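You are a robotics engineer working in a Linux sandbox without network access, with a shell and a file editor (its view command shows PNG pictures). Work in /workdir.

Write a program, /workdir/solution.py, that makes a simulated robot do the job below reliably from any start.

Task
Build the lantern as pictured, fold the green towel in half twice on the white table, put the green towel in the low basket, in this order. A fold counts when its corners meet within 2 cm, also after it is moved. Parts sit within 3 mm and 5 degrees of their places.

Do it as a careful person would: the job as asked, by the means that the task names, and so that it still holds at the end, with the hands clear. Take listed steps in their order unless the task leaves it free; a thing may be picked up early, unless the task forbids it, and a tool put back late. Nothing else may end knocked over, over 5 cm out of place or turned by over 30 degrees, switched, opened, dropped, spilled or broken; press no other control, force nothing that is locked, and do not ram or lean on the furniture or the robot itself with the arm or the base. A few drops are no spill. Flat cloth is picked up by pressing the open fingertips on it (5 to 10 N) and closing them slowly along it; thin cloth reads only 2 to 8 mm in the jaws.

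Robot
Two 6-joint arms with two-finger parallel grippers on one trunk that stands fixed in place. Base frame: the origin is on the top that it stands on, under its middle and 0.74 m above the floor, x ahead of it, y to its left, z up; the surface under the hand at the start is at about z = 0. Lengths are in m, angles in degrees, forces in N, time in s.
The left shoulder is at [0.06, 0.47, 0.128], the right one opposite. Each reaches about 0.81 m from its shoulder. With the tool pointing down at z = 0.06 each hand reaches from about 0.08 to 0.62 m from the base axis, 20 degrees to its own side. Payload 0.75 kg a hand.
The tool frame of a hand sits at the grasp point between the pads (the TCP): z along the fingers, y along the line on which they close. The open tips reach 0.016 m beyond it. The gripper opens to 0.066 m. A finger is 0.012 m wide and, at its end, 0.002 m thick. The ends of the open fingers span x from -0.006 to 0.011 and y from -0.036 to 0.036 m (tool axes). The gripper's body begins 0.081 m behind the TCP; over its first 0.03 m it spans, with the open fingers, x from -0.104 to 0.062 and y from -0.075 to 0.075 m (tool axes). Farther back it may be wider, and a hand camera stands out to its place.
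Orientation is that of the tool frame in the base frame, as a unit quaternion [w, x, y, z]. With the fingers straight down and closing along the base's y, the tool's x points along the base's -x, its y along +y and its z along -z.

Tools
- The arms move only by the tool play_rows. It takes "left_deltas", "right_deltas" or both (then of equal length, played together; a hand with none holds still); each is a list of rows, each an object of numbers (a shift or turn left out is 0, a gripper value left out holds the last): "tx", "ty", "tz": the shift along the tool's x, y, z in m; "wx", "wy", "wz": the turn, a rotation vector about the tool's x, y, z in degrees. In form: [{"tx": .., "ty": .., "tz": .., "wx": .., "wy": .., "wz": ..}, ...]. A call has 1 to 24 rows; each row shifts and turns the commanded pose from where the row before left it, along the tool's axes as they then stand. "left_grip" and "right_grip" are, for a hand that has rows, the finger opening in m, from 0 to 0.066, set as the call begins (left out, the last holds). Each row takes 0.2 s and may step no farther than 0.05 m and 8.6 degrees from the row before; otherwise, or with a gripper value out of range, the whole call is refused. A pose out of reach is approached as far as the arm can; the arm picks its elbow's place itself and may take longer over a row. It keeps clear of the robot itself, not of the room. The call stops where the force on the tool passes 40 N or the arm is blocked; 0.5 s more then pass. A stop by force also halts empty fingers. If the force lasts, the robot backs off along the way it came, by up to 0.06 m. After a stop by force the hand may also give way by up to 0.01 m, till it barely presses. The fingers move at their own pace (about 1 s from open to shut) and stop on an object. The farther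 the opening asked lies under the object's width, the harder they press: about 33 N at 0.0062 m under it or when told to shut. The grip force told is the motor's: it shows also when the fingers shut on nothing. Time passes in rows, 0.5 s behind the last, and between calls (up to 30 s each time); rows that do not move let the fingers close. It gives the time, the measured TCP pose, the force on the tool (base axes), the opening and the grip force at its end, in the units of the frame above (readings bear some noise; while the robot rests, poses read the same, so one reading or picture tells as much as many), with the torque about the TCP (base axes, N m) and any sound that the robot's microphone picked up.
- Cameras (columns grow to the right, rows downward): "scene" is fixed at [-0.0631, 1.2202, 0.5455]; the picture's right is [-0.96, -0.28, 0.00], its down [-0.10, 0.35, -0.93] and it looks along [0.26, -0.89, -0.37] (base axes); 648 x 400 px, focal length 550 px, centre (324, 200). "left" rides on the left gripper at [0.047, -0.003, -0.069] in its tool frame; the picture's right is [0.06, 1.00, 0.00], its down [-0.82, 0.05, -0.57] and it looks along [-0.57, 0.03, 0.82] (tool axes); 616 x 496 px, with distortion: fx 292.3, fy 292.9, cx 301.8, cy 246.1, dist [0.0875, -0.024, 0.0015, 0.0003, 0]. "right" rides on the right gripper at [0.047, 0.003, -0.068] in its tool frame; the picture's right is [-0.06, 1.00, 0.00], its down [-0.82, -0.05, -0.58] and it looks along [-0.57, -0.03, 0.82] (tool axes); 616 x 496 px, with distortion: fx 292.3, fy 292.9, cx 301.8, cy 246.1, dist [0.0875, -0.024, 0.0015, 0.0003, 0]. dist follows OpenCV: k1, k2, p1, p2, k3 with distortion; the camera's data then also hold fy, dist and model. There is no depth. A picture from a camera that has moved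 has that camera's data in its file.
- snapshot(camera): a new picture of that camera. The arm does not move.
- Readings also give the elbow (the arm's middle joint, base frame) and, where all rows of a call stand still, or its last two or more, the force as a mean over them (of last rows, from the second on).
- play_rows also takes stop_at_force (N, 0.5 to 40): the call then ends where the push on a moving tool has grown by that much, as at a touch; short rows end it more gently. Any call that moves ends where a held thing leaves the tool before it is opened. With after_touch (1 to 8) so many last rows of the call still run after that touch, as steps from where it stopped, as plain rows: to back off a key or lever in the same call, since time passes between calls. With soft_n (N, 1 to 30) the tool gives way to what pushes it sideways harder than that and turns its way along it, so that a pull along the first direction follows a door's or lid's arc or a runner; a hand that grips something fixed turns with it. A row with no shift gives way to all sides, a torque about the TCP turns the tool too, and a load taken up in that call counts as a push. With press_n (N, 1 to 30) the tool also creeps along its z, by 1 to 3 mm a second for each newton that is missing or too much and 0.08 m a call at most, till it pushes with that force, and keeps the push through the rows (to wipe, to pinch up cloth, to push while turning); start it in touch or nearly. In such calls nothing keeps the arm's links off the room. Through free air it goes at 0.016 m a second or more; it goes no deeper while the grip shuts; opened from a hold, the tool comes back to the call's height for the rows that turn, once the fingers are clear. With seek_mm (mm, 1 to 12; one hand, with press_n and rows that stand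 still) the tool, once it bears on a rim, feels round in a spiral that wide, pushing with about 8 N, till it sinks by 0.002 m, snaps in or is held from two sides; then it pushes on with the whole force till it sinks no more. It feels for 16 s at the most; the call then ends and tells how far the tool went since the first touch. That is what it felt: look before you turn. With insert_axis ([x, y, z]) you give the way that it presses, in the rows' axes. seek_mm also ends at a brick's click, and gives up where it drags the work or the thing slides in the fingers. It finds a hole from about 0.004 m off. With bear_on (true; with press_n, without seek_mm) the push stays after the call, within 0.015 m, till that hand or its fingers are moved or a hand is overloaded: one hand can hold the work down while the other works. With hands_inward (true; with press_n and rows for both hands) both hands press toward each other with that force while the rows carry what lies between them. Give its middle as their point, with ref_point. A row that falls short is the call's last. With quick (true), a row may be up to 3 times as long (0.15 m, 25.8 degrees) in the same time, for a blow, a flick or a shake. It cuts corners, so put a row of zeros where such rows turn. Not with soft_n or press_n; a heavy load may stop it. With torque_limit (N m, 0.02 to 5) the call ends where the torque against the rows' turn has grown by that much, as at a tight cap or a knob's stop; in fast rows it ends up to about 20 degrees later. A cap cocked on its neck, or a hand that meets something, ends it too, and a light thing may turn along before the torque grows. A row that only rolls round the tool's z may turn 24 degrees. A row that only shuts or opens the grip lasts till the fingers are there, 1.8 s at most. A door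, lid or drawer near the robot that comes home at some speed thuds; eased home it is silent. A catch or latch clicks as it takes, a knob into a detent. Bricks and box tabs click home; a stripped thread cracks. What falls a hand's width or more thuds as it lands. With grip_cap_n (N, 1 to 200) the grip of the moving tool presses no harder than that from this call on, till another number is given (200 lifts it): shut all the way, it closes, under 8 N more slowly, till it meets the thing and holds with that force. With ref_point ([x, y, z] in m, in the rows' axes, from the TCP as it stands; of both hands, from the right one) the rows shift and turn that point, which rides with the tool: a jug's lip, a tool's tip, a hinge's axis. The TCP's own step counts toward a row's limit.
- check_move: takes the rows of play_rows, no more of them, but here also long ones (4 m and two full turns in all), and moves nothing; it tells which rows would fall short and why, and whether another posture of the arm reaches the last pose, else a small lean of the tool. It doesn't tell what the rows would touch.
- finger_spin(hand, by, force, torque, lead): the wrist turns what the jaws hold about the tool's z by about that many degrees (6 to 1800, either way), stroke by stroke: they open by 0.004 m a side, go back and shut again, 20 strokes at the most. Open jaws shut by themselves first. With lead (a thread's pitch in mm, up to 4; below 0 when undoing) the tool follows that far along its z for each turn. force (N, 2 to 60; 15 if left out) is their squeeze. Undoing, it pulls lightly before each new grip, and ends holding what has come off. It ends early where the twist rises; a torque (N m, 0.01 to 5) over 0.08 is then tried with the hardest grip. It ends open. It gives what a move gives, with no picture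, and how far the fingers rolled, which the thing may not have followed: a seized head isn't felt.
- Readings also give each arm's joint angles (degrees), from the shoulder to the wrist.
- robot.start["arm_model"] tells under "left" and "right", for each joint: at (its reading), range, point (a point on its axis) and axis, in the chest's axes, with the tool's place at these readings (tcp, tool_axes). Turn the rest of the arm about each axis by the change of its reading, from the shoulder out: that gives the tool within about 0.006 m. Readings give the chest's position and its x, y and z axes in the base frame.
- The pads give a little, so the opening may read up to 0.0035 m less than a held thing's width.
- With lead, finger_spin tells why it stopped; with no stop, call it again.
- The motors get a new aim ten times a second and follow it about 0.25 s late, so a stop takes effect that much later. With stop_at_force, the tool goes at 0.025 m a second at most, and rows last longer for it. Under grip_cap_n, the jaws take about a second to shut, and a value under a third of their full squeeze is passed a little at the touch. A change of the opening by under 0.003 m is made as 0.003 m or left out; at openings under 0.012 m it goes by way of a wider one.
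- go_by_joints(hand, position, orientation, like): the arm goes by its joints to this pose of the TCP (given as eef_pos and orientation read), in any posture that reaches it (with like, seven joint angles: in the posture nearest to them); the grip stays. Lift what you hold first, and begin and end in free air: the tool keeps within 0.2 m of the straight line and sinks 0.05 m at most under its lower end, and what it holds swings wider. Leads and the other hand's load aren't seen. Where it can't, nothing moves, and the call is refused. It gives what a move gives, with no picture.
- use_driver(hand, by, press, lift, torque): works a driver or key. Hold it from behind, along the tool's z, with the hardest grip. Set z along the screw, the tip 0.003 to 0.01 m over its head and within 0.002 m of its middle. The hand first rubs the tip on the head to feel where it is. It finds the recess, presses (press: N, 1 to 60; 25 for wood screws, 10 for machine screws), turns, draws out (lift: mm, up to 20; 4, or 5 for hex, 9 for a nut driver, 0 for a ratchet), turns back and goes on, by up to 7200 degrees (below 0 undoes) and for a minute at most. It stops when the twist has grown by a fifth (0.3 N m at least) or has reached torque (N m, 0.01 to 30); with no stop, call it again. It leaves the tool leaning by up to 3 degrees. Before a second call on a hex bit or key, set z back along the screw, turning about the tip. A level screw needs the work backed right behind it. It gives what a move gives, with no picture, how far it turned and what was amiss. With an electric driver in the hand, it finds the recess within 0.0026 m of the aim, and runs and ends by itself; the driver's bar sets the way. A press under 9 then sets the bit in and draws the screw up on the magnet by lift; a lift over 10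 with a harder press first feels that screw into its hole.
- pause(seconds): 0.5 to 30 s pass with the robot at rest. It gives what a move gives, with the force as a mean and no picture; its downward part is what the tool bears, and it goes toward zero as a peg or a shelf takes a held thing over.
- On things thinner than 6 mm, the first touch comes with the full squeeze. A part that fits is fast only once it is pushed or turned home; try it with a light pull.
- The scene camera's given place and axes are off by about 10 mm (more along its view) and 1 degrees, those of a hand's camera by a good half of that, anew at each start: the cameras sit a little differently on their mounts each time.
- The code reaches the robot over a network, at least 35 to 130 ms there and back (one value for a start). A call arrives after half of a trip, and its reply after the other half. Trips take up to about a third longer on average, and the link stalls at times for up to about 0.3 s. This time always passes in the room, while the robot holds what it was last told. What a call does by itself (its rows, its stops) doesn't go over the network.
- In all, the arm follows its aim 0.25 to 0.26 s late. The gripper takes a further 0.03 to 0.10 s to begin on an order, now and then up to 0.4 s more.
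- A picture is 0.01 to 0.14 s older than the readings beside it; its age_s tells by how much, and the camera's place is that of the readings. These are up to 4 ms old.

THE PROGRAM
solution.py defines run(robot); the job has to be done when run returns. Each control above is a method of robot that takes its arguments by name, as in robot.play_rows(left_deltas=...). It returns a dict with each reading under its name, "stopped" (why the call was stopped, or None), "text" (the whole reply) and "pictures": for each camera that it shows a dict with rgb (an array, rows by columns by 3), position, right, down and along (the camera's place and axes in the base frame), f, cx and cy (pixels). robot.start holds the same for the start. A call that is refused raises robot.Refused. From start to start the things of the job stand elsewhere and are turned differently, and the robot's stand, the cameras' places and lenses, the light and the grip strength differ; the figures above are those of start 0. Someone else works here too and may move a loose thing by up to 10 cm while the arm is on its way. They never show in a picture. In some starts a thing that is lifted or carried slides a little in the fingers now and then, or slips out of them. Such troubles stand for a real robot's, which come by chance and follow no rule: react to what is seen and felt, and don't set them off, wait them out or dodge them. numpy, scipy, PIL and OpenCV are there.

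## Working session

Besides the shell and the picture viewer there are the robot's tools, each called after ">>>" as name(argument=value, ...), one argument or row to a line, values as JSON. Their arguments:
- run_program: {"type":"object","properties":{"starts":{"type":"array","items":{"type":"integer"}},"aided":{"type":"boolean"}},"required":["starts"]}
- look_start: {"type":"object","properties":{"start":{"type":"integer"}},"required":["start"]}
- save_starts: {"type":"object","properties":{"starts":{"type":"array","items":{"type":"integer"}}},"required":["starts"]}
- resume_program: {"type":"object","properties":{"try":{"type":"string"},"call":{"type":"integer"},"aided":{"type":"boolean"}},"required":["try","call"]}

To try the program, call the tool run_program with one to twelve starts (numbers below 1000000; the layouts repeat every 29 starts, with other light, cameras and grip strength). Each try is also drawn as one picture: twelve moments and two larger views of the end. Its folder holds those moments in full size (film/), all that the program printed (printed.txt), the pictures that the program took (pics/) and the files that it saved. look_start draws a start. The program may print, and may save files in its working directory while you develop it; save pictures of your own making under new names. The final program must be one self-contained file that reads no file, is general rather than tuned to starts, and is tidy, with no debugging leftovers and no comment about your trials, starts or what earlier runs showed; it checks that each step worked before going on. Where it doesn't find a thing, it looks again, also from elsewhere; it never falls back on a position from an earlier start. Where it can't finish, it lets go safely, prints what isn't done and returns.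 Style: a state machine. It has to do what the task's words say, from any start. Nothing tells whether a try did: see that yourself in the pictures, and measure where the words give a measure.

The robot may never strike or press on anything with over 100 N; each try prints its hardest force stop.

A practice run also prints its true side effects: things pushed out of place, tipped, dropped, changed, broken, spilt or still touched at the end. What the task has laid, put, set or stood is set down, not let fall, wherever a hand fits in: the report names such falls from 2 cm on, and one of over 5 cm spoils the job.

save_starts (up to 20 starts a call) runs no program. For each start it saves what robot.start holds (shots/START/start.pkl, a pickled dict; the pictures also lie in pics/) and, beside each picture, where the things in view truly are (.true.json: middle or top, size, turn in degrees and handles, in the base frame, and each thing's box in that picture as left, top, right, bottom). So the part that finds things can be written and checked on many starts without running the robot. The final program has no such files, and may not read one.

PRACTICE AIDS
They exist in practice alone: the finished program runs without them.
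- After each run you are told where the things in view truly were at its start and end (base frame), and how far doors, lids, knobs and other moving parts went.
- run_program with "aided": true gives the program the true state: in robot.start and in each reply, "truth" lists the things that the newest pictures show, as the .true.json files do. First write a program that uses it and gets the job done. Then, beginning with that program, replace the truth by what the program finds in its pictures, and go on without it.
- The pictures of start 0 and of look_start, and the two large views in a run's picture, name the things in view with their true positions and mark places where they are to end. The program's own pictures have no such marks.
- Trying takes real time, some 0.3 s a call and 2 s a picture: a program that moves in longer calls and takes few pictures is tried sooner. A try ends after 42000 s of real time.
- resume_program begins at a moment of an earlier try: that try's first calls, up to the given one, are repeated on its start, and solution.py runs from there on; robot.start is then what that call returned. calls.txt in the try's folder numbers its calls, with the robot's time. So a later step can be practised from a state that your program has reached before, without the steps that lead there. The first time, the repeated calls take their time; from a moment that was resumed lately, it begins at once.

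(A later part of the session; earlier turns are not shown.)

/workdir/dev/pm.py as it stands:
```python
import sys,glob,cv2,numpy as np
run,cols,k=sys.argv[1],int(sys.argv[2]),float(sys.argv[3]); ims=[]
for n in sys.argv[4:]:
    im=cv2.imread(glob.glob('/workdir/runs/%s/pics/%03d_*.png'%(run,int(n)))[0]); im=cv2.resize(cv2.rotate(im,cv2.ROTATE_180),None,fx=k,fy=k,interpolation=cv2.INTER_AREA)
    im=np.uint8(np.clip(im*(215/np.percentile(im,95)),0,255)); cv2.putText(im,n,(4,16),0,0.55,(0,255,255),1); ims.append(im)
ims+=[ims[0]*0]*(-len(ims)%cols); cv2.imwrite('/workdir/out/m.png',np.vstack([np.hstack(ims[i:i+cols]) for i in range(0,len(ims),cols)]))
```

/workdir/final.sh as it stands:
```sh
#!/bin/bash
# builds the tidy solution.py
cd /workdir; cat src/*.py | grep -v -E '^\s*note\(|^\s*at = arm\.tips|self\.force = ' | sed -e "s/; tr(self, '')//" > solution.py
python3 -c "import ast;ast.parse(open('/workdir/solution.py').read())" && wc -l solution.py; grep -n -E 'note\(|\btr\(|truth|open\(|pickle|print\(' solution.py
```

>>> resume_program(
  try="214_start393",
  call=119,
)

```text
start 393: the program ran to its end; ended at 389 s after 109 calls; force stops 0; side effects: none; picture: runs/219_start393/film.png
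truly, at the start (base frame, m): lantern foot middle [0.123, 0.089, 0.015], turned 93.0 degrees; lantern cup middle [0.277, 0.417, 0.007], turned -162.0 degrees; lantern tealight middle [0.242, 0.202, 0.009], turned -162.0 degrees; lantern glass middle [0.5, 0.201, 0.035], turned -82.0 degrees; lantern band middle [0.317, 0.298, 0.008], turned 112.0 degrees; lantern crown middle [0.159, 0.291, 0.013], turned -77.0 degrees; green towel middle [0.371, -0.112, 0.004], its own corners [[0.237, -0.346, 0.003], [0.378, -0.221, 0.008], [0.489, 0.13, 0.003], [0.402, -0.053, 0.008]], 81% lying open; white table top [0.35, -0.1, 0.0], turned -90.0 degrees; low basket top [0.363, -0.461, 0.004], turned -87.0 degrees; leaflet middle [0.627, -0.117, 0.133], turned -91.0 degrees; low basket middle [0.363, -0.461, 0.034], turned -87.0 degrees; laundry powder box middle [0.7, 0.25, 0.118], turned -90.0 degrees
truly, at the end (base frame, m): lantern foot middle [0.389, 0.418, 0.015], turned 163.0 degrees; lantern tealight middle [0.39, 0.418, 0.037], turned -112.0 degrees; lantern glass middle [0.39, 0.419, 0.059], turned -85.0 degrees; lantern band middle [0.39, 0.419, 0.032], turned 127.0 degrees; lantern crown middle [0.391, 0.419, 0.1], turned -19.0 degrees; green towel middle [0.371, -0.112, 0.004], its own corners [[0.237, -0.346, 0.003], [0.378, -0.221, 0.008], [0.489, 0.13, 0.003], [0.402, -0.053, 0.008]], 81% lying open; white table top [0.35, -0.1, 0.0], turned -90.0 degrees; low basket top [0.363, -0.461, 0.004], turned -87.0 degrees; low basket middle [0.363, -0.461, 0.034], turned -87.0 degrees; parts bin middle [0.65, 0.46, 0.063], turned -90.0 degrees; laundry powder box middle [0.7, 0.25, 0.118], turned -90.0 degrees; parts bin middle [0.395, -0.66, 0.063], turned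 -90.0 degrees
pick_part: the glass has been moved
pick_part: the left hand cannot reach [0.5 0.1 0.1]
pick_part: the left hand cannot reach [0.5 0.1 0.1]
pick_part: the left hand cannot reach [0.5 0.1 0.1]
pick_part: stopped in row 5 (left hand): the held thing left the tool
```

```bash
cd /workdir; ./final.sh; python3 dev/unused.py; cp solution.py final_220.py; rm -rf runs/217_* runs/218_* runs/187_*; df -h /workdir | tail -1
```

```text
2289 solution.py
2129:            print(f"{self.state}: {trouble}")
2235:            print("check_fold: the corners do not meet")
2277:        print("Not done: " + "; ".join(undone) if undone else "Done.")
unused def run
undefined {'Rotation', 'cv2', 'least_squares', 'np'}
long []
blank runs []
/dev/vda        252G   28G   54G  35% /
```

>>> run_program(
  starts=[404,405,406,407,408,409,410,411,412,413,414,415],
)

```text
start 404: the program ran to its end; ended at 746 s after 420 calls; force stops 0; side effects: none; picture: runs/220_start404/film.png
truly, at the start (base frame, m): lantern foot middle [0.14, 0.176, 0.015], turned -114.0 degrees; lantern cup middle [0.246, 0.407, 0.007], turned -132.0 degrees; lantern tealight middle [0.393, 0.273, 0.009], turned -175.0 degrees; lantern glass middle [0.471, 0.173, 0.035], turned -94.0 degrees; lantern band middle [0.121, 0.298, 0.008], turned -161.0 degrees; lantern crown middle [0.375, 0.352, 0.013], turned -119.0 degrees; green towel middle [0.306, -0.111, 0.004], its own corners [[0.189, -0.354, 0.003], [0.321, -0.22, 0.008], [0.408, 0.138, 0.003], [0.334, -0.051, 0.008]], 81% lying open; white table top [0.35, -0.1, 0.0], turned -90.0 degrees; low basket top [0.377, -0.461, 0.004], turned -90.0 degrees; leaflet middle [0.639, -0.081, 0.133], turned -93.0 degrees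; laundry powder box middle [0.7, 0.25, 0.118], turned -90.0 degrees; low basket middle [0.377, -0.461, 0.034], turned -90.0 degrees; parts bin middle [0.65, 0.46, 0.063], turned -90.0 degrees
truly, at the end (base frame, m): lantern foot middle [0.442, 0.455, 0.015], turned -93.0 degrees; lantern glass middle [0.443, 0.454, 0.059], turned -155.0 degrees; lantern band middle [0.443, 0.453, 0.032], turned -144.0 degrees; lantern crown middle [0.443, 0.453, 0.1], turned -127.0 degrees; green towel middle [0.376, -0.45, 0.019], its own corners [[0.276, -0.381, 0.007], [0.267, -0.386, 0.007], [0.264, -0.389, 0.014], [0.271, -0.384, 0.022]], 26% lying open; white table top [0.35, -0.1, 0.0], turned -90.0 degrees; low basket top [0.377, -0.461, 0.004], turned -90.0 degrees; low basket middle [0.377, -0.461, 0.034], turned -90.0 degrees; parts bin middle [0.395, -0.66, 0.063], turned -90.0 degrees; lid middle [0.7, -0.45, 0.249], turned -90.0 degrees; parts bin middle [0.65, 0.46, 0.063], turned -90.0 degrees; fabric softener middle [0.7, -0.45, 0.132], turned -90.0 degrees
truly, parts that move: washing machine start button slides from 0 (shut) to 2 (open) mm: -0 at the start, -0 to -0 on the way, -0 at the end
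pick_part: the fingers have missed the band
pick_part: the fingers have missed the band
Done.

start 405: the program ran to its end; ended at 683 s after 398 calls; force stops 0; side effects: none; picture: runs/220_start405/film.png
truly, at the start (base frame, m): lantern foot middle [0.198, 0.094, 0.015], turned -130.0 degrees; lantern cup middle [0.166, 0.304, 0.007], turned 25.0 degrees; lantern tealight middle [0.39, 0.308, 0.009], turned 101.0 degrees; lantern glass middle [0.399, 0.39, 0.035], turned -9.0 degrees; lantern band middle [0.545, 0.275, 0.008], turned -8.0 degrees; lantern crown middle [0.272, 0.411, 0.013], turned 103.0 degrees; green towel middle [0.371, -0.112, 0.004], its own corners [[0.237, -0.346, 0.003], [0.378, -0.221, 0.008], [0.489, 0.13, 0.003], [0.402, -0.053, 0.008]], 81% lying open; white table top [0.35, -0.1, 0.0], turned -90.0 degrees; low basket top [0.389, -0.456, 0.004], turned -88.0 degrees; leaflet middle [0.65, -0.079, 0.133], turned -91.0 degrees; low basket middle [0.389, -0.456, 0.034], turned -88.0 degrees; laundry powder box middle [0.7, 0.25, 0.118], turned -90.0 degrees
truly, at the end (base frame, m): lantern foot middle [0.465, 0.478, 0.015], turned -150.0 degrees; lantern glass middle [0.466, 0.478, 0.059], turned -87.0 degrees; lantern band middle [0.466, 0.477, 0.032], turned -48.0 degrees; lantern crown middle [0.465, 0.479, 0.1], turned 19.0 degrees; green towel middle [0.385, -0.452, 0.017], its own corners [[0.285, -0.373, 0.007], [0.279, -0.378, 0.011], [0.287, -0.37, 0.02], [0.294, -0.369, 0.034]], 26% lying open; white table top [0.35, -0.1, 0.0], turned -90.0 degrees; low basket top [0.389, -0.456, 0.004], turned -88.0 degrees; low basket middle [0.389, -0.456, 0.034], turned -88.0 degrees; parts bin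 middle [0.395, -0.66, 0.063], turned -90.0 degrees; lid middle [0.7, -0.45, 0.249], turned -90.0 degrees; parts bin middle [0.65, 0.46, 0.063], turned -90.0 degrees; fabric softener middle [0.7, -0.45, 0.132], turned -90.0 degrees
truly, parts that move: washing machine start button slides from 0 (shut) to 2 (open) mm: -0 at the start, -0 to -0 on the way, -0 at the end
Done.

start 406: the program ran to its end; ended at 772 s after 453 calls; force stops 0; side effects: none; picture: runs/220_start406/film.png
truly, at the start (base frame, m): lantern foot middle [0.202, 0.163, 0.015], turned 112.0 degrees; lantern cup middle [0.057, 0.283, 0.007], turned -40.0 degrees; lantern tealight middle [0.357, 0.383, 0.009], turned 27.0 degrees; lantern glass middle [0.532, 0.204, 0.035], turned 68.0 degrees; lantern band middle [0.513, 0.323, 0.008], turned -103.0 degrees; lantern crown middle [0.386, 0.216, 0.013], turned -1.0 degrees; green towel middle [0.397, -0.118, 0.004], its own corners [[0.274, -0.356, 0.003], [0.409, -0.228, 0.008], [0.504, 0.128, 0.003], [0.426, -0.059, 0.008]], 81% lying open; white table top [0.35, -0.1, 0.0], turned -90.0 degrees; low basket top [0.383, -0.454, 0.004], turned -89.0 degrees; washing machine start button middle [0.214, 0.745, 0.021], slid to -0.0 (shut 0.0, open 0.002); leaflet middle [0.645, -0.074, 0.133], turned -91.0 degrees
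truly, at the end (base frame, m): lantern foot middle [0.434, 0.455, 0.015], turned 133.0 degrees; lantern glass middle [0.434, 0.455, 0.059], turned 98.0 degrees; lantern band middle [0.434, 0.455, 0.032], turned -114.0 degrees; lantern crown middle [0.434, 0.456, 0.1], turned -11.0 degrees; green towel middle [0.385, -0.442, 0.016], its own corners [[0.274, -0.385, 0.007], [0.27, -0.384, 0.013], [0.267, -0.381, 0.018], [0.278, -0.375, 0.024]], 27% lying open; white table top [0.35, -0.1, 0.0], turned -90.0 degrees; low basket top [0.383, -0.454, 0.004], turned -89.0 degrees; low basket middle [0.383, -0.454, 0.034], turned -89.0 degrees; parts bin middle [0.395, -0.66, 0.063], turned -90.0 degrees; lid middle [0.7, -0.45, 0.249], turned -90.0 degrees; parts bin middle [0.65, 0.46, 0.063], turned -90.0 degrees; washing machine start button middle [0.214, 0.745, 0.021], slid to -0.0 (shut 0.0, open 0.002); fabric softener middle [0.7, -0.45, 0.132], turned -90.0 degrees
truly, parts that move: washing machine start button slides from 0 (shut) to 2 (open) mm: -0 at the start, -0 to -0 on the way, -0 at the end; washing machine power button slides from 0 (shut) to 2 (open) mm: -0 at the start, -0 to -0 on the way, -0 at the end
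pick_part: the fingers do not get down beside the glass
pick_part: stopped in row 4 (left hand): the held thing left the tool
put_back: stopped in row 1 (left hand): the held thing left the tool
pick_part: the fingers have missed the band
Done.

start 407: the program ran to its end; ended at 698 s after 398 calls; force stops 0; side effects: none; picture: runs/220_start407/film.png
truly, at the start (base frame, m): lantern foot middle [0.278, 0.164, 0.015], turned -119.0 degrees; lantern cup middle [0.156, 0.237, 0.007], turned 17.0 degrees; lantern glass middle [0.491, 0.194, 0.035], turned 159.0 degrees; lantern band middle [0.36, 0.308, 0.008], turned 86.0 degrees; lantern crown middle [0.021, 0.215, 0.013], turned 52.0 degrees; green towel middle [0.391, -0.103, 0.004], its own corners [[0.258, -0.337, 0.003], [0.399, -0.212, 0.008], [0.509, 0.139, 0.003], [0.422, -0.044, 0.008]], 81% lying open; white table top [0.35, -0.1, 0.0], turned -90.0 degrees; leaflet middle [0.645, -0.083, 0.133], turned -91.0 degrees; laundry powder box middle [0.7, 0.25, 0.118], turned -90.0 degrees
truly, at the end (base frame, m): lantern foot middle [0.333, 0.43, 0.015], turned -67.0 degrees; lantern glass middle [0.332, 0.429, 0.059], turned 158.0 degrees; lantern band middle [0.332, 0.429, 0.032], turned 102.0 degrees; lantern crown middle [0.331, 0.429, 0.1], turned 142.0 degrees; green towel middle [0.368, -0.455, 0.017], its own corners [[0.258, -0.394, 0.007], [0.252, -0.399, 0.011], [0.249, -0.396, 0.019], [0.26, -0.387, 0.024]], 27% lying open; white table top [0.35, -0.1, 0.0], turned -90.0 degrees; low basket top [0.365, -0.463, 0.004], turned -88.0 degrees; low basket middle [0.365, -0.463, 0.034], turned -88.0 degrees; parts bin middle [0.395, -0.66, 0.063], turned -90.0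 degrees; lid middle [0.7, -0.45, 0.249], turned -90.0 degrees; washing machine start button middle [0.213, 0.745, 0.021], slid to -0.0 (shut 0.0, open 0.002); parts bin middle [0.65, 0.46, 0.063], turned -90.0 degrees; fabric softener middle [0.7, -0.45, 0.132], turned -90.0 degrees
truly, parts that move: washing machine start button slides from 0 (shut) to 2 (open) mm: -0 at the start, -0 to -0 on the way, -0 at the end; washing machine power button slides from 0 (shut) to 2 (open) mm: -0 at the start, -0 to -0 on the way, -0 at the end
pick_part: the cup has been moved
pick_part: the fingers have missed the band
Done.

start 408: the program ran to its end; ended at 766 s after 438 calls; force stops 0; side effects: lantern light broken; picture: runs/220_start408/film.png
truly, at the start (base frame, m): lantern foot middle [0.176, 0.269, 0.015], turned -8.0 degrees; lantern cup middle [0.418, 0.377, 0.007], turned -84.0 degrees; lantern tealight middle [0.264, 0.118, 0.009], turned -103.0 degrees; lantern glass middle [0.32, 0.317, 0.035], turned 168.0 degrees; lantern band middle [0.5, 0.286, 0.008], turned 100.0 degrees; lantern crown middle [0.318, 0.463, 0.013], turned -140.0 degrees; green towel middle [0.327, -0.092, 0.004], its own corners [[0.229, -0.343, 0.003], [0.35, -0.199, 0.008], [0.408, 0.164, 0.003], [0.349, -0.029, 0.008]], 81% lying open; white table top [0.35, -0.1, 0.0], turned -90.0 degrees; low basket top [0.388, -0.462, 0.004], turned -91.0 degrees; leaflet middle [0.626, -0.094, 0.133], turned -92.0 degrees; laundry powder box middle [0.7, 0.25, 0.118], turned -90.0 degrees
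truly, at the end (base frame, m): lantern foot middle [0.452, 0.481, 0.015], turned -48.0 degrees; lantern glass middle [0.452, 0.481, 0.059], turned 109.0 degrees; lantern band middle [0.453, 0.481, 0.032], turned 27.0 degrees; lantern crown middle [0.452, 0.481, 0.1], turned 133.0 degrees; green towel middle [0.39, -0.448, 0.016], its own corners [[0.282, -0.385, 0.007], [0.277, -0.378, 0.013], [0.281, -0.376, 0.019], [0.293, -0.372, 0.025]], 27% lying open; white table top [0.35, -0.1, 0.0], turned -90.0 degrees; low basket top [0.388, -0.462, 0.004], turned -91.0 degrees; low basket middle [0.388, -0.462, 0.034], turned -91.0 degrees; parts bin middle [0.395, -0.66, 0.063], turned -90.0 degrees; parts bin middle [0.65, 0.46, 0.063], turned -90.0 degrees; fabric softener middle [0.7, -0.45, 0.132], turned -90.0 degrees
truly, parts that move: washing machine start button slides from 0 (shut) to 2 (open) mm: -0 at the start, -0 to -0 on the way, -0 at the end
pick_part: the fingers have missed the band
put_back: stopped in row 2 (left hand): the held thing left the tool
Done.

start 409: the program ran to its end; ended at 930 s after 556 calls; force stops 0; side effects: none; picture: runs/220_start409/film.png
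truly, at the start (base frame, m): lantern foot middle [0.16, 0.188, 0.015], turned -140.0 degrees; lantern cup middle [0.196, 0.399, 0.007], turned -122.0 degrees; lantern tealight middle [0.301, 0.423, 0.009], turned 57.0 degrees; lantern glass middle [0.573, 0.171, 0.035], turned -159.0 degrees; lantern band middle [0.435, 0.294, 0.008], turned 22.0 degrees; lantern crown middle [0.373, 0.164, 0.013], turned -96.0 degrees; green towel middle [0.371, -0.112, 0.004], its own corners [[0.237, -0.346, 0.003], [0.378, -0.221, 0.008], [0.489, 0.13, 0.003], [0.402, -0.053, 0.008]], 81% lying open; white table top [0.35, -0.1, 0.0], turned -90.0 degrees; low basket top [0.398, -0.463, 0.004], turned -91.0 degrees; laundry powder box middle [0.7, 0.25, 0.118], turned -90.0 degrees; leaflet middle [0.647, -0.104, 0.133], turned -94.0 degrees; parts bin middle [0.65, 0.46, 0.063], turned -90.0 degrees
truly, at the end (base frame, m): lantern foot middle [0.41, 0.419, 0.015], turned -80.0 degrees; lantern glass middle [0.41, 0.419, 0.059], turned 124.0 degrees; lantern band middle [0.41, 0.419, 0.032], turned 47.0 degrees; lantern crown middle [0.409, 0.42, 0.1], turned -66.0 degrees; green towel middle [0.4, -0.455, 0.017], its own corners [[0.305, -0.383, 0.007], [0.3, -0.382, 0.012], [0.29, -0.377, 0.017], [0.3, -0.371, 0.029]], 27% lying open; white table top [0.35, -0.1, 0.0], turned -90.0 degrees; low basket top [0.398, -0.463, 0.004], turned -91.0 degrees; low basket middle [0.398, -0.463, 0.034], turned -91.0 degrees; parts bin middle [0.395, -0.66, 0.063], turned -90.0 degrees; lid middle [0.7, -0.45, 0.249], turned -90.0 degrees; parts bin middle [0.65, 0.46, 0.063], turned -90.0 degrees; fabric softener middle [0.7, -0.45, 0.132], turned -90.0 degrees
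truly, parts that move: washing machine start button slides from 0 (shut) to 2 (open) mm: -0 at the start, -0 to -0 on the way, -0 at the end
pick_part: the cup has been moved
fit_part: stopped in row 7 (left hand): the held thing left the tool
check_part: the glass does not sit in its place
pick_part: the glass has been moved
pick_up_towel: the fingers have not caught all layers
pick_up_towel: the lowest layer is not in the hold
Done.

start 410: the program ran to its end; ended at 767 s after 448 calls; force stops 0; side effects: none; picture: runs/220_start410/film.png
truly, at the start (base frame, m): lantern foot middle [0.289, 0.175, 0.015], turned -179.0 degrees; lantern cup middle [0.455, 0.323, 0.007], turned 58.0 degrees; lantern tealight middle [0.44, 0.204, 0.009], turned 66.0 degrees; lantern glass middle [0.55, 0.311, 0.035], turned 105.0 degrees; lantern band middle [0.069, 0.245, 0.008], turned 104.0 degrees; lantern crown middle [0.239, 0.35, 0.013], turned -5.0 degrees; green towel middle [0.405, -0.105, 0.004], its own corners [[0.269, -0.338, 0.003], [0.411, -0.214, 0.008], [0.526, 0.135, 0.003], [0.437, -0.047, 0.008]], 81% lying open; white table top [0.35, -0.1, 0.0], turned -90.0 degrees; low basket top [0.455, -0.468, 0.004], turned -91.0 degrees; leaflet middle [0.66, -0.116, 0.133], turned -89.0 degrees; low basket middle [0.455, -0.468, 0.034], turned -91.0 degrees; laundry powder box middle [0.7, 0.25, 0.118], turned -90.0 degrees
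truly, at the end (base frame, m): lantern foot middle [0.331, 0.43, 0.015], turned -129.0 degrees; lantern glass middle [0.332, 0.431, 0.059], turned 100.0 degrees; lantern band middle [0.333, 0.43, 0.032], turned -172.0 degrees; lantern crown middle [0.331, 0.431, 0.1], turned 45.0 degrees; green towel middle [0.463, -0.465, 0.016], its own corners [[0.37, -0.376, 0.007], [0.353, -0.396, 0.01], [0.355, -0.393, 0.018], [0.367, -0.384, 0.022]], 26% lying open; white table top [0.35, -0.1, 0.0], turned -90.0 degrees; low basket top [0.455, -0.468, 0.004], turned -91.0 degrees; low basket middle [0.455, -0.468, 0.034], turned -91.0 degrees; parts bin middle [0.395, -0.66, 0.063], turned -90.0 degrees; lid middle [0.7, -0.45, 0.249], turned -90.0 degrees; parts bin middle [0.65, 0.46, 0.063], turned -90.0 degrees; fabric softener middle [0.7, -0.45, 0.132], turned -90.0 degrees
truly, parts that move: washing machine start button slides from 0 (shut) to 2 (open) mm: -0 at the start, -0 to -0 on the way, -0 at the end
pick_up_towel: the lowest layer is not in the hold
Done.

start 411: the program ran to its end; ended at 674 s after 394 calls; force stops 0; side effects: none; picture: runs/220_start411/film.png
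truly, at the start (base frame, m): lantern foot middle [0.223, 0.239, 0.015], turned 168.0 degrees; lantern cup middle [0.195, 0.448, 0.007], turned 112.0 degrees; lantern tealight middle [0.483, 0.372, 0.009], turned -81.0 degrees; lantern glass middle [0.462, 0.284, 0.035], turned 114.0 degrees; lantern band middle [0.557, 0.319, 0.008], turned -179.0 degrees; lantern crown middle [0.346, 0.543, 0.013], turned 6.0 degrees; green towel middle [0.371, -0.012, 0.004], its own corners [[0.238, -0.246, 0.003], [0.378, -0.121, 0.008], [0.489, 0.23, 0.003], [0.402, 0.047, 0.008]], 81% lying open; white table top [0.35, 0.0, 0.0], turned -90.0 degrees; low basket top [0.384, -0.358, 0.004], turned -89.0 degrees; leaflet middle [0.64, -0.022, 0.133], turned -95.0 degrees; low basket middle [0.384, -0.358, 0.034], turned -89.0 degrees; laundry powder box middle [0.7, 0.35, 0.118], turned -90.0 degrees
truly, at the end (base frame, m): lantern foot middle [0.462, 0.511, 0.015], turned -171.0 degrees; lantern glass middle [0.462, 0.511, 0.059], turned 104.0 degrees; lantern band middle [0.462, 0.511, 0.032], turned 87.0 degrees; lantern crown middle [0.462, 0.511, 0.1], turned -53.0 degrees; green towel middle [0.388, -0.352, 0.016], its own corners [[0.28, -0.289, 0.007], [0.271, -0.292, 0.011], [0.275, -0.287, 0.02], [0.285, -0.28, 0.023]], 27% lying open; white table top [0.35, 0.0, 0.0], turned -90.0 degrees; low basket top [0.384, -0.358, 0.004], turned -89.0 degrees; low basket middle [0.384, -0.358, 0.034], turned -89.0 degrees; parts bin middle [0.395, -0.56, 0.063], turned -90.0 degrees; fabric softener middle [0.7, -0.35, 0.132], turned -90.0 degrees; laundry powder box middle [0.704, 0.349, 0.118], turned -87.0 degrees
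Done.

start 412: the program ran to its end; ended at 657 s after 400 calls; force stops 0; side effects: none; picture: runs/220_start412/film.png
truly, at the start (base frame, m): lantern foot middle [0.349, 0.245, 0.015], turned 161.0 degrees; lantern cup middle [0.264, 0.349, 0.007], turned 180.0 degrees; lantern tealight middle [0.23, 0.44, 0.009], turned -58.0 degrees; lantern glass middle [0.45, 0.496, 0.035], turned 28.0 degrees; lantern band middle [0.503, 0.371, 0.008], turned 5.0 degrees; lantern crown middle [0.37, 0.379, 0.013], turned -78.0 degrees; green towel middle [0.371, -0.062, 0.004], its own corners [[0.237, -0.296, 0.003], [0.378, -0.171, 0.008], [0.489, 0.18, 0.003], [0.402, -0.003, 0.008]], 81% lying open; white table top [0.35, -0.05, 0.0], turned -90.0 degrees; leaflet middle [0.635, -0.053, 0.133], turned -92.0 degrees; low basket middle [0.432, -0.413, 0.034], turned -90.0 degrees
truly, at the end (base frame, m): lantern foot middle [0.328, 0.491, 0.015], turned -159.0 degrees; lantern glass middle [0.329, 0.491, 0.059], turned 92.0 degrees; lantern band middle [0.327, 0.49, 0.092], turned -22.0 degrees; lantern crown middle [0.37, 0.379, 0.013], turned -78.0 degrees; green towel middle [0.371, -0.062, 0.004], its own corners [[0.237, -0.296, 0.003], [0.378, -0.171, 0.008], [0.489, 0.18, 0.003], [0.402, -0.003, 0.008]], 81% lying open; white table top [0.35, -0.05, 0.0], turned -90.0 degrees; low basket top [0.432, -0.413, 0.004], turned -90.0 degrees; low basket middle [0.432, -0.413, 0.034], turned -90.0 degrees; parts bin middle [0.395, -0.61, 0.063], turned -90.0 degrees; lid middle [0.7, -0.4, 0.249], turned -90.0 degrees; fabric softener middle [0.7, -0.4, 0.132], turned -90.0 degrees; parts bin middle [0.652, 0.526, 0.063], turned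 -92.0 degrees
truly, parts that move: washing machine start button slides from 0 (shut) to 2 (open) mm: -0 at the start, -0 to -0 on the way, -0 at the end
pick_part: the fingers have missed the band
pick_part: the fingers have missed the band
pick_part: stopped in row 2 (left hand): the held thing left the tool
pick_part: the band has been moved
pick_part: the fingers have missed the band
pick_part: the band is not held as it should be
pick_part: the fingers have missed the band
pick_part: the fingers have missed the band
pick_part: the fingers have missed the band
pick_part: the fingers have missed the band
pick_part: the fingers have missed the band
fit_part: stopped in row 9 (left hand): the held thing left the tool
check_part: the band does not sit in its place
pick_part: the band is not in sight
check_part: the band does not sit in its place
pick_part: the band is not in sight
check_part: the band does not sit in its place
Not done: the lantern's band is not in its place; the lantern's crown is not in its place; the towel is not folded twice; the towel is not in the basket

start 413: the program ran to its end; ended at 739 s after 450 calls; force stops 0; side effects: none; picture: runs/220_start413/film.png
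truly, at the start (base frame, m): lantern foot middle [0.139, 0.131, 0.015], turned 148.0 degrees; lantern cup middle [0.267, 0.408, 0.007], turned -86.0 degrees; lantern tealight middle [0.35, 0.235, 0.009], turned -60.0 degrees; lantern glass middle [0.539, 0.198, 0.035], turned 155.0 degrees; lantern band middle [0.445, 0.315, 0.008], turned 156.0 degrees; lantern crown middle [0.174, 0.343, 0.013], turned 86.0 degrees; green towel middle [0.371, -0.112, 0.004], its own corners [[0.238, -0.346, 0.003], [0.378, -0.221, 0.008], [0.489, 0.13, 0.003], [0.402, -0.053, 0.008]], 81% lying open; white table top [0.35, -0.1, 0.0], turned -90.0 degrees; low basket top [0.408, -0.45, 0.004], turned -89.0 degrees; leaflet middle [0.653, -0.1, 0.133], turned -87.0 degrees; laundry powder box middle [0.7, 0.25, 0.118], turned -90.0 degrees
truly, at the end (base frame, m): lantern foot middle [0.379, 0.42, 0.015], turned -141.0 degrees; lantern glass middle [0.38, 0.421, 0.059], turned 175.0 degrees; lantern band middle [0.38, 0.42, 0.032], turned 170.0 degrees; lantern crown middle [0.38, 0.421, 0.1], turned 127.0 degrees; green towel middle [0.409, -0.436, 0.02], its own corners [[0.316, -0.362, 0.013], [0.306, -0.362, 0.026], [0.314, -0.362, 0.039], [0.314, -0.362, 0.045]], 25% lying open; white table top [0.35, -0.1, 0.0], turned -90.0 degrees; low basket top [0.408, -0.45, 0.004], turned -89.0 degrees; low basket middle [0.408, -0.45, 0.034], turned -89.0 degrees; parts bin middle [0.395, -0.66, 0.063], turned -90.0 degrees; parts bin middle [0.65, 0.46, 0.063], turned -90.0 degrees; fabric softener middle [0.7, -0.45, 0.132], turned -90.0 degrees
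truly, parts that move: washing machine start button slides from 0 (shut) to 2 (open) mm: -0 at the start, -0 to -0 on the way, -0 at the end
Done.

start 414: the program ran to its end; ended at 697 s after 404 calls; force stops 0; side effects: none; picture: runs/220_start414/film.png
truly, at the start (base frame, m): lantern foot middle [0.117, 0.14, 0.015], turned 4.0 degrees; lantern cup middle [0.349, 0.216, 0.007], turned -60.0 degrees; lantern tealight middle [0.499, 0.31, 0.009], turned -14.0 degrees; lantern glass middle [0.501, 0.219, 0.035], turned 113.0 degrees; lantern band middle [0.291, 0.386, 0.008], turned 102.0 degrees; lantern crown middle [0.021, 0.237, 0.013], turned -83.0 degrees; green towel middle [0.343, -0.126, 0.004], its own corners [[0.21, -0.36, 0.003], [0.351, -0.235, 0.008], [0.461, 0.116, 0.003], [0.374, -0.067, 0.008]], 81% lying open; white table top [0.35, -0.1, 0.0], turned -90.0 degrees; low basket top [0.459, -0.453, 0.004], turned -87.0 degrees; leaflet middle [0.638, -0.085, 0.133], turned -92.0 degrees; laundry powder box middle [0.7, 0.25, 0.118], turned -90.0 degrees; low basket middle [0.459, -0.453, 0.034], turned -87.0 degrees; parts bin middle [0.65, 0.46, 0.063], turned -90.0 degrees
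truly, at the end (base frame, m): lantern foot middle [0.404, 0.434, 0.015], turned 74.0 degrees; lantern glass middle [0.404, 0.435, 0.059], turned 133.0 degrees; lantern band middle [0.404, 0.436, 0.032], turned 108.0 degrees; lantern crown middle [0.404, 0.435, 0.1], turned 15.0 degrees; green towel middle [0.46, -0.438, 0.017], its own corners [[0.351, -0.382, 0.007], [0.342, -0.383, 0.012], [0.34, -0.385, 0.018], [0.345, -0.379, 0.023]], 26% lying open; white table top [0.35, -0.1, 0.0], turned -90.0 degrees; low basket top [0.459, -0.453, 0.004], turned -87.0 degrees; low basket middle [0.459, -0.453, 0.034], turned -87.0 degrees; parts bin middle [0.395, -0.66, 0.063], turned -90.0 degrees; parts bin middle [0.65, 0.46, 0.063], turned -90.0 degrees; washing machine start button middle [0.214, 0.745, 0.021], slid to -0.0 (shut 0.0, open 0.002); fabric softener middle [0.7, -0.45, 0.132], turned -90.0 degrees
truly, parts that move: washing machine start button slides from 0 (shut) to 2 (open) mm: -0 at the start, -0 to -0 on the way, -0 at the end
pick_part: the fingers have missed the band
Done.

start 415: the program ran to its end; ended at 734 s after 439 calls; force stops 0; side effects: none; picture: runs/220_start415/film.png
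truly, at the start (base frame, m): lantern foot middle [0.141, 0.184, 0.015], turned -78.0 degrees; lantern cup middle [0.386, 0.445, 0.007], turned -2.0 degrees; lantern tealight middle [0.081, 0.289, 0.009], turned 32.0 degrees; lantern glass middle [0.552, 0.216, 0.035], turned -13.0 degrees; lantern band middle [0.272, 0.33, 0.008], turned -167.0 degrees; lantern crown middle [0.343, 0.22, 0.013], turned 152.0 degrees; green towel middle [0.371, -0.112, 0.004], its own corners [[0.238, -0.346, 0.003], [0.378, -0.221, 0.008], [0.489, 0.13, 0.003], [0.402, -0.053, 0.008]], 81% lying open; white table top [0.35, -0.1, 0.0], turned -90.0 degrees; low basket top [0.389, -0.456, 0.004], turned -91.0 degrees; leaflet middle [0.656, -0.124, 0.133], turned -90.0 degrees; low basket middle [0.389, -0.456, 0.034], turned -91.0 degrees; laundry powder box middle [0.7, 0.25, 0.118], turned -90.0 degrees
truly, at the end (base frame, m): lantern foot middle [0.277, 0.452, 0.015], turned -8.0 degrees; lantern glass middle [0.278, 0.452, 0.059], turned 27.0 degrees; lantern band middle [0.279, 0.452, 0.032], turned -114.0 degrees; lantern crown middle [0.278, 0.453, 0.1], turned -168.0 degrees; green towel middle [0.388, -0.449, 0.016], its own corners [[0.278, -0.388, 0.007], [0.276, -0.38, 0.012], [0.274, -0.384, 0.019], [0.284, -0.376, 0.024]], 27% lying open; white table top [0.35, -0.1, 0.0], turned -90.0 degrees; low basket top [0.389, -0.456, 0.004], turned -91.0 degrees; low basket middle [0.389, -0.456, 0.034], turned -91.0 degrees; parts bin middle [0.395, -0.66, 0.063], turned -90.0 degrees; lid middle [0.7, -0.45, 0.249], turned -90.0 degrees; fabric softener middle [0.7, -0.45, 0.132], turned -90.0 degrees; parts bin middle [0.65, 0.46, 0.063], turned -90.0 degrees
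truly, parts that move: washing machine start button slides from 0 (shut) to 2 (open) mm: -0 at the start, -0 to -0 on the way, -0 at the end
pick_part: the fingers have missed the band
pick_part: the band is not held as it should be
put_back: stopped in row 1 (left hand): the held thing left the tool
pick_part: the band has been moved
Done.
```

```bash
cd /workdir; ls runs/220_start408 runs/220_start408/film; L=$(ls runs/220_start408/pics | grep png | cut -c1-3 | awk '$1>=66 && $1<=200' | tr '\n' ' '); python3 dev/pm.py 220_start408 7 0.36 $L; grep snapshot runs/220_start408/calls.txt | sed -n 18,60p | cut -d' ' -f1 | tr '\n' ' '; echo; ls runs/220_start408/pics | grep png | sed -n 21,63p | cut -c1-3 | tr '\n' ' '
```

```text
runs/220_start408:
calls.txt
film
film.png
pics
printed.txt
solution.py

runs/220_start408/film:
00_0s.png
01_26s.png
02_74s.png
03_99s.png
04_141s.png
05_174s.png
06_254s.png
07_318s.png
08_442s.png
09_546s.png
10_718s.png
11_766s.png
40 42 46 48 53 55 57 61 64 66 72 74 76 81 84 86 92 94 96 98 103 105 107 113 115 117 129 131 138 141 143 152 154 156 166 169 171 177 180 182 184 187 190 
049 052 057 059 066 068 071 076 079 082 089 092 094 100 104 106 113 116 118 120 126 129 131 138 140 142 156 158 166 169 171 182 184 186 197 201 203 209 213 215 217 220 224 
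```

View /workdir/out/m.png

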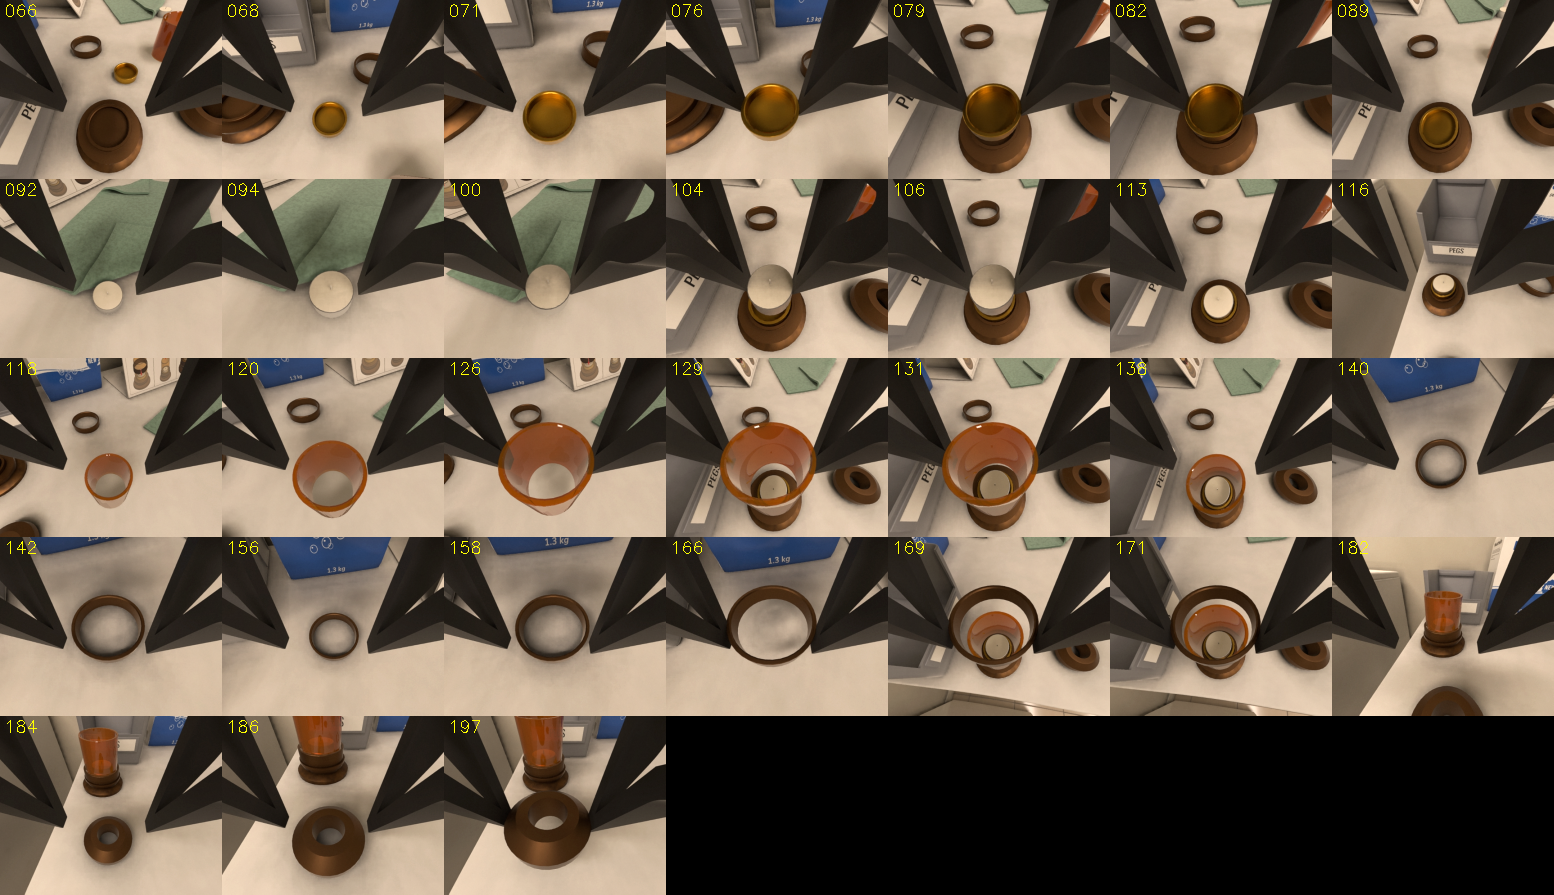

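```bash
cd /workdir; cat > solution.py <<'E'
def run(robot):
    s=robot.start
    print({k:s[k] for k in ('left_gripper_width','left_grasp_force','left_ft_force')})
E
```

```text
(no output)
```

>>> resume_program(
  try="220_start408",
  call=80,
)

```text
start 408: the program ran to its end; ended at 136 s after 0 calls; force stops 0; side effects: lantern light is still touched; picture: runs/221_start408/film.png
truly, at the start (base frame, m): lantern foot middle [0.176, 0.269, 0.015], turned -8.0 degrees; lantern cup middle [0.418, 0.377, 0.007], turned -84.0 degrees; lantern tealight middle [0.264, 0.118, 0.009], turned -103.0 degrees; lantern glass middle [0.32, 0.317, 0.035], turned 168.0 degrees; lantern band middle [0.5, 0.286, 0.008], turned 100.0 degrees; lantern crown middle [0.318, 0.463, 0.013], turned -140.0 degrees; green towel middle [0.327, -0.092, 0.004], its own corners [[0.229, -0.343, 0.003], [0.35, -0.199, 0.008], [0.408, 0.164, 0.003], [0.349, -0.029, 0.008]], 81% lying open; white table top [0.35, -0.1, 0.0], turned -90.0 degrees; low basket top [0.388, -0.462, 0.004], turned -91.0 degrees; leaflet middle [0.626, -0.094, 0.133], turned -92.0 degrees; laundry powder box middle [0.7, 0.25, 0.118], turned -90.0 degrees
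truly, at the end (base frame, m): lantern foot middle [0.452, 0.481, 0.015], turned -48.0 degrees; lantern cup middle [0.452, 0.481, 0.031], turned -169.0 degrees; lantern tealight middle [0.266, 0.119, 0.049], turned -103.0 degrees; lantern glass middle [0.32, 0.317, 0.035], turned 168.0 degrees; lantern band middle [0.5, 0.286, 0.008], turned 100.0 degrees; lantern crown middle [0.318, 0.463, 0.013], turned -140.0 degrees; green towel middle [0.327, -0.092, 0.004], its own corners [[0.229, -0.343, 0.003], [0.35, -0.199, 0.008], [0.408, 0.164, 0.003], [0.349, -0.029, 0.008]], 81% lying open; white table top [0.35, -0.1, 0.0], turned -90.0 degrees; low basket top [0.388, -0.462, 0.004], turned -91.0 degrees; low basket middle [0.388, -0.462, 0.034], turned -91.0 degrees; leaflet middle [0.626, -0.094, 0.133], turned -92.0 degrees; parts bin middle [0.395, -0.66, 0.063], turned -90.0 degrees
{'left_gripper_width': 0.0335, 'left_grasp_force': 33.3, 'left_ft_force': [0.0, -0.2, -4.1]}
```

```bash
cd /workdir; for f in runs/{197,201,209,216}_*/notes.txt; do awk '/^pick /{p=$2} /^gripped/&&p=="tealight"{printf "%s ", $2} /^down/&&p=="tealight"{printf "(%s) ", $0}' $f | sed 's/down \[[^]]*\]//g; s/  */ /g'; echo; done | head -50
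```

```text
35.8 ( [-2.5 -0.2 15.5] 35.6) 
35.0 ( [-1.9 -0.7 9.7] 34.7) 
35.3 ( [ 0.2 -0.5 9.3] 35.3) 

36.1 ( [ 1.3 -2. 15.3] 36.1) ( [-4.8 -1.2 20.4] 36.1) ( [-1.7 -0.5 17.9] 36.1) ( [-4.8 -1.1 19.5] 36.1) ( [-4.6 0.6 21. ] 36.1) ( [-4.4 -0.4 16.3] 35.7) ( [-2.1 -0.5 15.3] 35.7) 35.7 ( [-0.8 -2.3 17.1] 35.7) ( [-3.4 0.9 12.3] 35.7) 
35.7 ( [-3.9 1.6 25.3] 35.7) ( [-5.8 2. 28.7] 35.7) ( [-0.9 0.2 11. ] 35.7) 
36.0 ( [-2.2 -1.5 10.7] 36.0) 
35.7 ( [-5.2 0.2 21. ] 35.7) 
36.0 ( [-2.7 -1.1 18.4] 36.0) 
35.7 ( [-2.2 0.3 13.1] 35.7) 

35.7 ( [-5.7 -6.1 27. ] 35.7) 35.7 ( [-2.9 -3.5 16.9] 35.7) 
35.8 ( [-8.2 1.9 29.4] 35.8) 
36.0 ( [-1. 0.4 10.5] 36.0) 
36.3 ( [-4.2 -0.9 21.9] 36.3) ( [-5.7 1.4 21. ] 35.8) ( [-5.8 1.4 23.4] 35.8) ( [-5. 0.5 25.5] 35.8) ( [-4.1 0.1 24.7] 35.8) 36.0 ( [-2.2 -0.5 13.7] 36.0) 
35.7 ( [-0.4 -0.7 10.5] 35.7) 
34.2 ( [ 1.5 -0.1 3.8] 34.2) 
36.3 ( [-2.9 -0.6 14.4] 35.9) 
```

>>> resume_program(
  try="220_start408",
  call=86,
)

```text
start 408: the program ran to its end; ended at 143 s after 0 calls; force stops 0; side effects: lantern light is still touched; picture: runs/222_start408/film.png
truly, at the start (base frame, m): lantern foot middle [0.176, 0.269, 0.015], turned -8.0 degrees; lantern cup middle [0.418, 0.377, 0.007], turned -84.0 degrees; lantern tealight middle [0.264, 0.118, 0.009], turned -103.0 degrees; lantern glass middle [0.32, 0.317, 0.035], turned 168.0 degrees; lantern band middle [0.5, 0.286, 0.008], turned 100.0 degrees; lantern crown middle [0.318, 0.463, 0.013], turned -140.0 degrees; green towel middle [0.327, -0.092, 0.004], its own corners [[0.229, -0.343, 0.003], [0.35, -0.199, 0.008], [0.408, 0.164, 0.003], [0.349, -0.029, 0.008]], 81% lying open; white table top [0.35, -0.1, 0.0], turned -90.0 degrees; low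 basket top [0.388, -0.462, 0.004], turned -91.0 degrees; leaflet middle [0.626, -0.094, 0.133], turned -92.0 degrees; laundry powder box middle [0.7, 0.25, 0.118], turned -90.0 degrees
truly, at the end (base frame, m): lantern foot middle [0.452, 0.481, 0.015], turned -48.0 degrees; lantern cup middle [0.452, 0.481, 0.031], turned -169.0 degrees; lantern tealight middle [0.45, 0.481, 0.068], turned -122.0 degrees; lantern glass middle [0.32, 0.317, 0.035], turned 168.0 degrees; lantern band middle [0.5, 0.286, 0.008], turned 100.0 degrees; lantern crown middle [0.318, 0.463, 0.013], turned -140.0 degrees; green towel middle [0.327, -0.092, 0.004], its own corners [[0.229, -0.343, 0.003], [0.35, -0.199, 0.008], [0.408, 0.164, 0.003], [0.349, -0.029, 0.008]], 81% lying open; white table top [0.35, -0.1, 0.0], turned -90.0 degrees; low basket top [0.388, -0.462, 0.004], turned -91.0 degrees; parts bin middle [0.65, 0.46, 0.063], turned -90.0 degrees; low basket middle [0.388, -0.462, 0.034], turned -91.0 degrees; laundry powder box middle [0.7, 0.25, 0.118], turned -90.0 degrees; parts bin middle [0.395, -0.66, 0.063], turned -90.0 degrees
{'left_gripper_width': 0.0335, 'left_grasp_force': 33.3, 'left_ft_force': [0.2, -0.3, 1.3]}
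```

>>> resume_program(
  try="220_start408",
  call=88,
)

```text
start 408: the program ran to its end; ended at 147 s after 0 calls; force stops 0; side effects: lantern light is still touched; picture: runs/223_start408/film.png
truly, at the start (base frame, m): lantern foot middle [0.176, 0.269, 0.015], turned -8.0 degrees; lantern cup middle [0.418, 0.377, 0.007], turned -84.0 degrees; lantern tealight middle [0.264, 0.118, 0.009], turned -103.0 degrees; lantern glass middle [0.32, 0.317, 0.035], turned 168.0 degrees; lantern band middle [0.5, 0.286, 0.008], turned 100.0 degrees; lantern crown middle [0.318, 0.463, 0.013], turned -140.0 degrees; green towel middle [0.327, -0.092, 0.004], its own corners [[0.229, -0.343, 0.003], [0.35, -0.199, 0.008], [0.408, 0.164, 0.003], [0.349, -0.029, 0.008]], 81% lying open; white table top [0.35, -0.1, 0.0], turned -90.0 degrees; low basket top [0.388, -0.462, 0.004], turned -91.0 degrees; leaflet middle [0.626, -0.094, 0.133], turned -92.0 degrees; laundry powder box middle [0.7, 0.25, 0.118], turned -90.0 degrees
truly, at the end (base frame, m): lantern foot middle [0.452, 0.481, 0.015], turned -48.0 degrees; lantern cup middle [0.452, 0.481, 0.031], turned -170.0 degrees; lantern tealight middle [0.452, 0.482, 0.041], turned -122.0 degrees; lantern glass middle [0.32, 0.317, 0.035], turned 168.0 degrees; lantern band middle [0.5, 0.286, 0.008], turned 100.0 degrees; lantern crown middle [0.318, 0.463, 0.013], turned -140.0 degrees; green towel middle [0.327, -0.092, 0.004], its own corners [[0.229, -0.343, 0.003], [0.35, -0.199, 0.008], [0.408, 0.164, 0.003], [0.349, -0.029, 0.008]], 81% lying open; white table top [0.35, -0.1, 0.0], turned -90.0 degrees; low basket top [0.388, -0.462, 0.004], turned -91.0 degrees;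 parts bin middle [0.65, 0.46, 0.063], turned -90.0 degrees; low basket middle [0.388, -0.462, 0.034], turned -91.0 degrees; laundry powder box middle [0.7, 0.25, 0.118], turned -90.0 degrees; parts bin middle [0.395, -0.66, 0.063], turned -90.0 degrees
{'left_gripper_width': 0.0335, 'left_grasp_force': 33.3, 'left_ft_force': [-2.0, -1.2, 16.6]}
```

>>> resume_program(
  try="220_start408",
  call=93,
)

```text
start 408: the program ran to its end; ended at 157 s after 0 calls; force stops 0; side effects: none; picture: runs/224_start408/film.png
truly, at the start (base frame, m): lantern foot middle [0.176, 0.269, 0.015], turned -8.0 degrees; lantern cup middle [0.418, 0.377, 0.007], turned -84.0 degrees; lantern tealight middle [0.264, 0.118, 0.009], turned -103.0 degrees; lantern glass middle [0.32, 0.317, 0.035], turned 168.0 degrees; lantern band middle [0.5, 0.286, 0.008], turned 100.0 degrees; lantern crown middle [0.318, 0.463, 0.013], turned -140.0 degrees; green towel middle [0.327, -0.092, 0.004], its own corners [[0.229, -0.343, 0.003], [0.35, -0.199, 0.008], [0.408, 0.164, 0.003], [0.349, -0.029, 0.008]], 81% lying open; white table top [0.35, -0.1, 0.0], turned -90.0 degrees; low basket top [0.388, -0.462, 0.004], turned -91.0 degrees; leaflet middle [0.626, -0.094, 0.133], turned -92.0 degrees; laundry powder box middle [0.7, 0.25, 0.118], turned -90.0 degrees
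truly, at the end (base frame, m): lantern foot middle [0.452, 0.481, 0.015], turned -48.0 degrees; lantern cup middle [0.452, 0.481, 0.031], turned -170.0 degrees; lantern tealight middle [0.452, 0.481, 0.037], turned -123.0 degrees; lantern glass middle [0.32, 0.317, 0.035], turned 168.0 degrees; lantern band middle [0.5, 0.286, 0.008], turned 100.0 degrees; lantern crown middle [0.318, 0.463, 0.013], turned -140.0 degrees; green towel middle [0.327, -0.092, 0.004], its own corners [[0.229, -0.343, 0.003], [0.35, -0.199, 0.008], [0.408, 0.164, 0.003], [0.349, -0.029, 0.008]], 81% lying open; white table top [0.35, -0.1, 0.0], turned -90.0 degrees; low basket top [0.388, -0.462, 0.004], turned -91.0 degrees; parts bin middle [0.65, 0.46, 0.063], turned -90.0 degrees; low basket middle [0.388, -0.462, 0.034], turned -91.0 degrees; laundry powder box middle [0.7, 0.25, 0.118], turned -90.0 degrees; parts bin middle [0.395, -0.66, 0.063], turned -90.0 degrees
{'left_gripper_width': 0.0503, 'left_grasp_force': 0.1, 'left_ft_force': [3.6, 0.3, 1.6]}
```

>>> resume_program(
  try="220_start408",
  call=114,
)

```text
start 408: the program ran to its end; ended at 191 s after 0 calls; force stops 0; side effects: none; picture: runs/225_start408/film.png
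truly, at the start (base frame, m): lantern foot middle [0.176, 0.269, 0.015], turned -8.0 degrees; lantern cup middle [0.418, 0.377, 0.007], turned -84.0 degrees; lantern tealight middle [0.264, 0.118, 0.009], turned -103.0 degrees; lantern glass middle [0.32, 0.317, 0.035], turned 168.0 degrees; lantern band middle [0.5, 0.286, 0.008], turned 100.0 degrees; lantern crown middle [0.318, 0.463, 0.013], turned -140.0 degrees; green towel middle [0.327, -0.092, 0.004], its own corners [[0.229, -0.343, 0.003], [0.35, -0.199, 0.008], [0.408, 0.164, 0.003], [0.349, -0.029, 0.008]], 81% lying open; white table top [0.35, -0.1, 0.0], turned -90.0 degrees; low basket top [0.388, -0.462, 0.004], turned -91.0 degrees; leaflet middle [0.626, -0.094, 0.133], turned -92.0 degrees; laundry powder box middle [0.7, 0.25, 0.118], turned -90.0 degrees
truly, at the end (base frame, m): lantern foot middle [0.452, 0.481, 0.015], turned -48.0 degrees; lantern cup middle [0.452, 0.481, 0.031], turned -170.0 degrees; lantern tealight middle [0.452, 0.481, 0.037], turned -123.0 degrees; lantern glass middle [0.316, 0.295, 0.035], turned 179.0 degrees; lantern band middle [0.5, 0.286, 0.008], turned 100.0 degrees; lantern crown middle [0.318, 0.463, 0.013], turned -140.0 degrees; green towel middle [0.327, -0.092, 0.004], its own corners [[0.229, -0.343, 0.003], [0.35, -0.199, 0.008], [0.408, 0.164, 0.003], [0.349, -0.029, 0.008]], 81% lying open; white table top [0.35, -0.1, 0.0], turned -90.0 degrees; low basket top [0.388, -0.462, 0.004], turned -91.0 degrees; laundry powder box middle [0.7, 0.25, 0.118], turned -90.0 degrees; parts bin middle [0.65, 0.46, 0.063], turned -90.0 degrees; low basket middle [0.388, -0.462, 0.034], turned -91.0 degrees; leaflet middle [0.626, -0.094, 0.133], turned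 -92.0 degrees; parts bin middle [0.395, -0.66, 0.063], turned -90.0 degrees
{'left_gripper_width': 0.0659, 'left_grasp_force': 0.1, 'left_ft_force': [0.5, 0.2, 2.3]}
```

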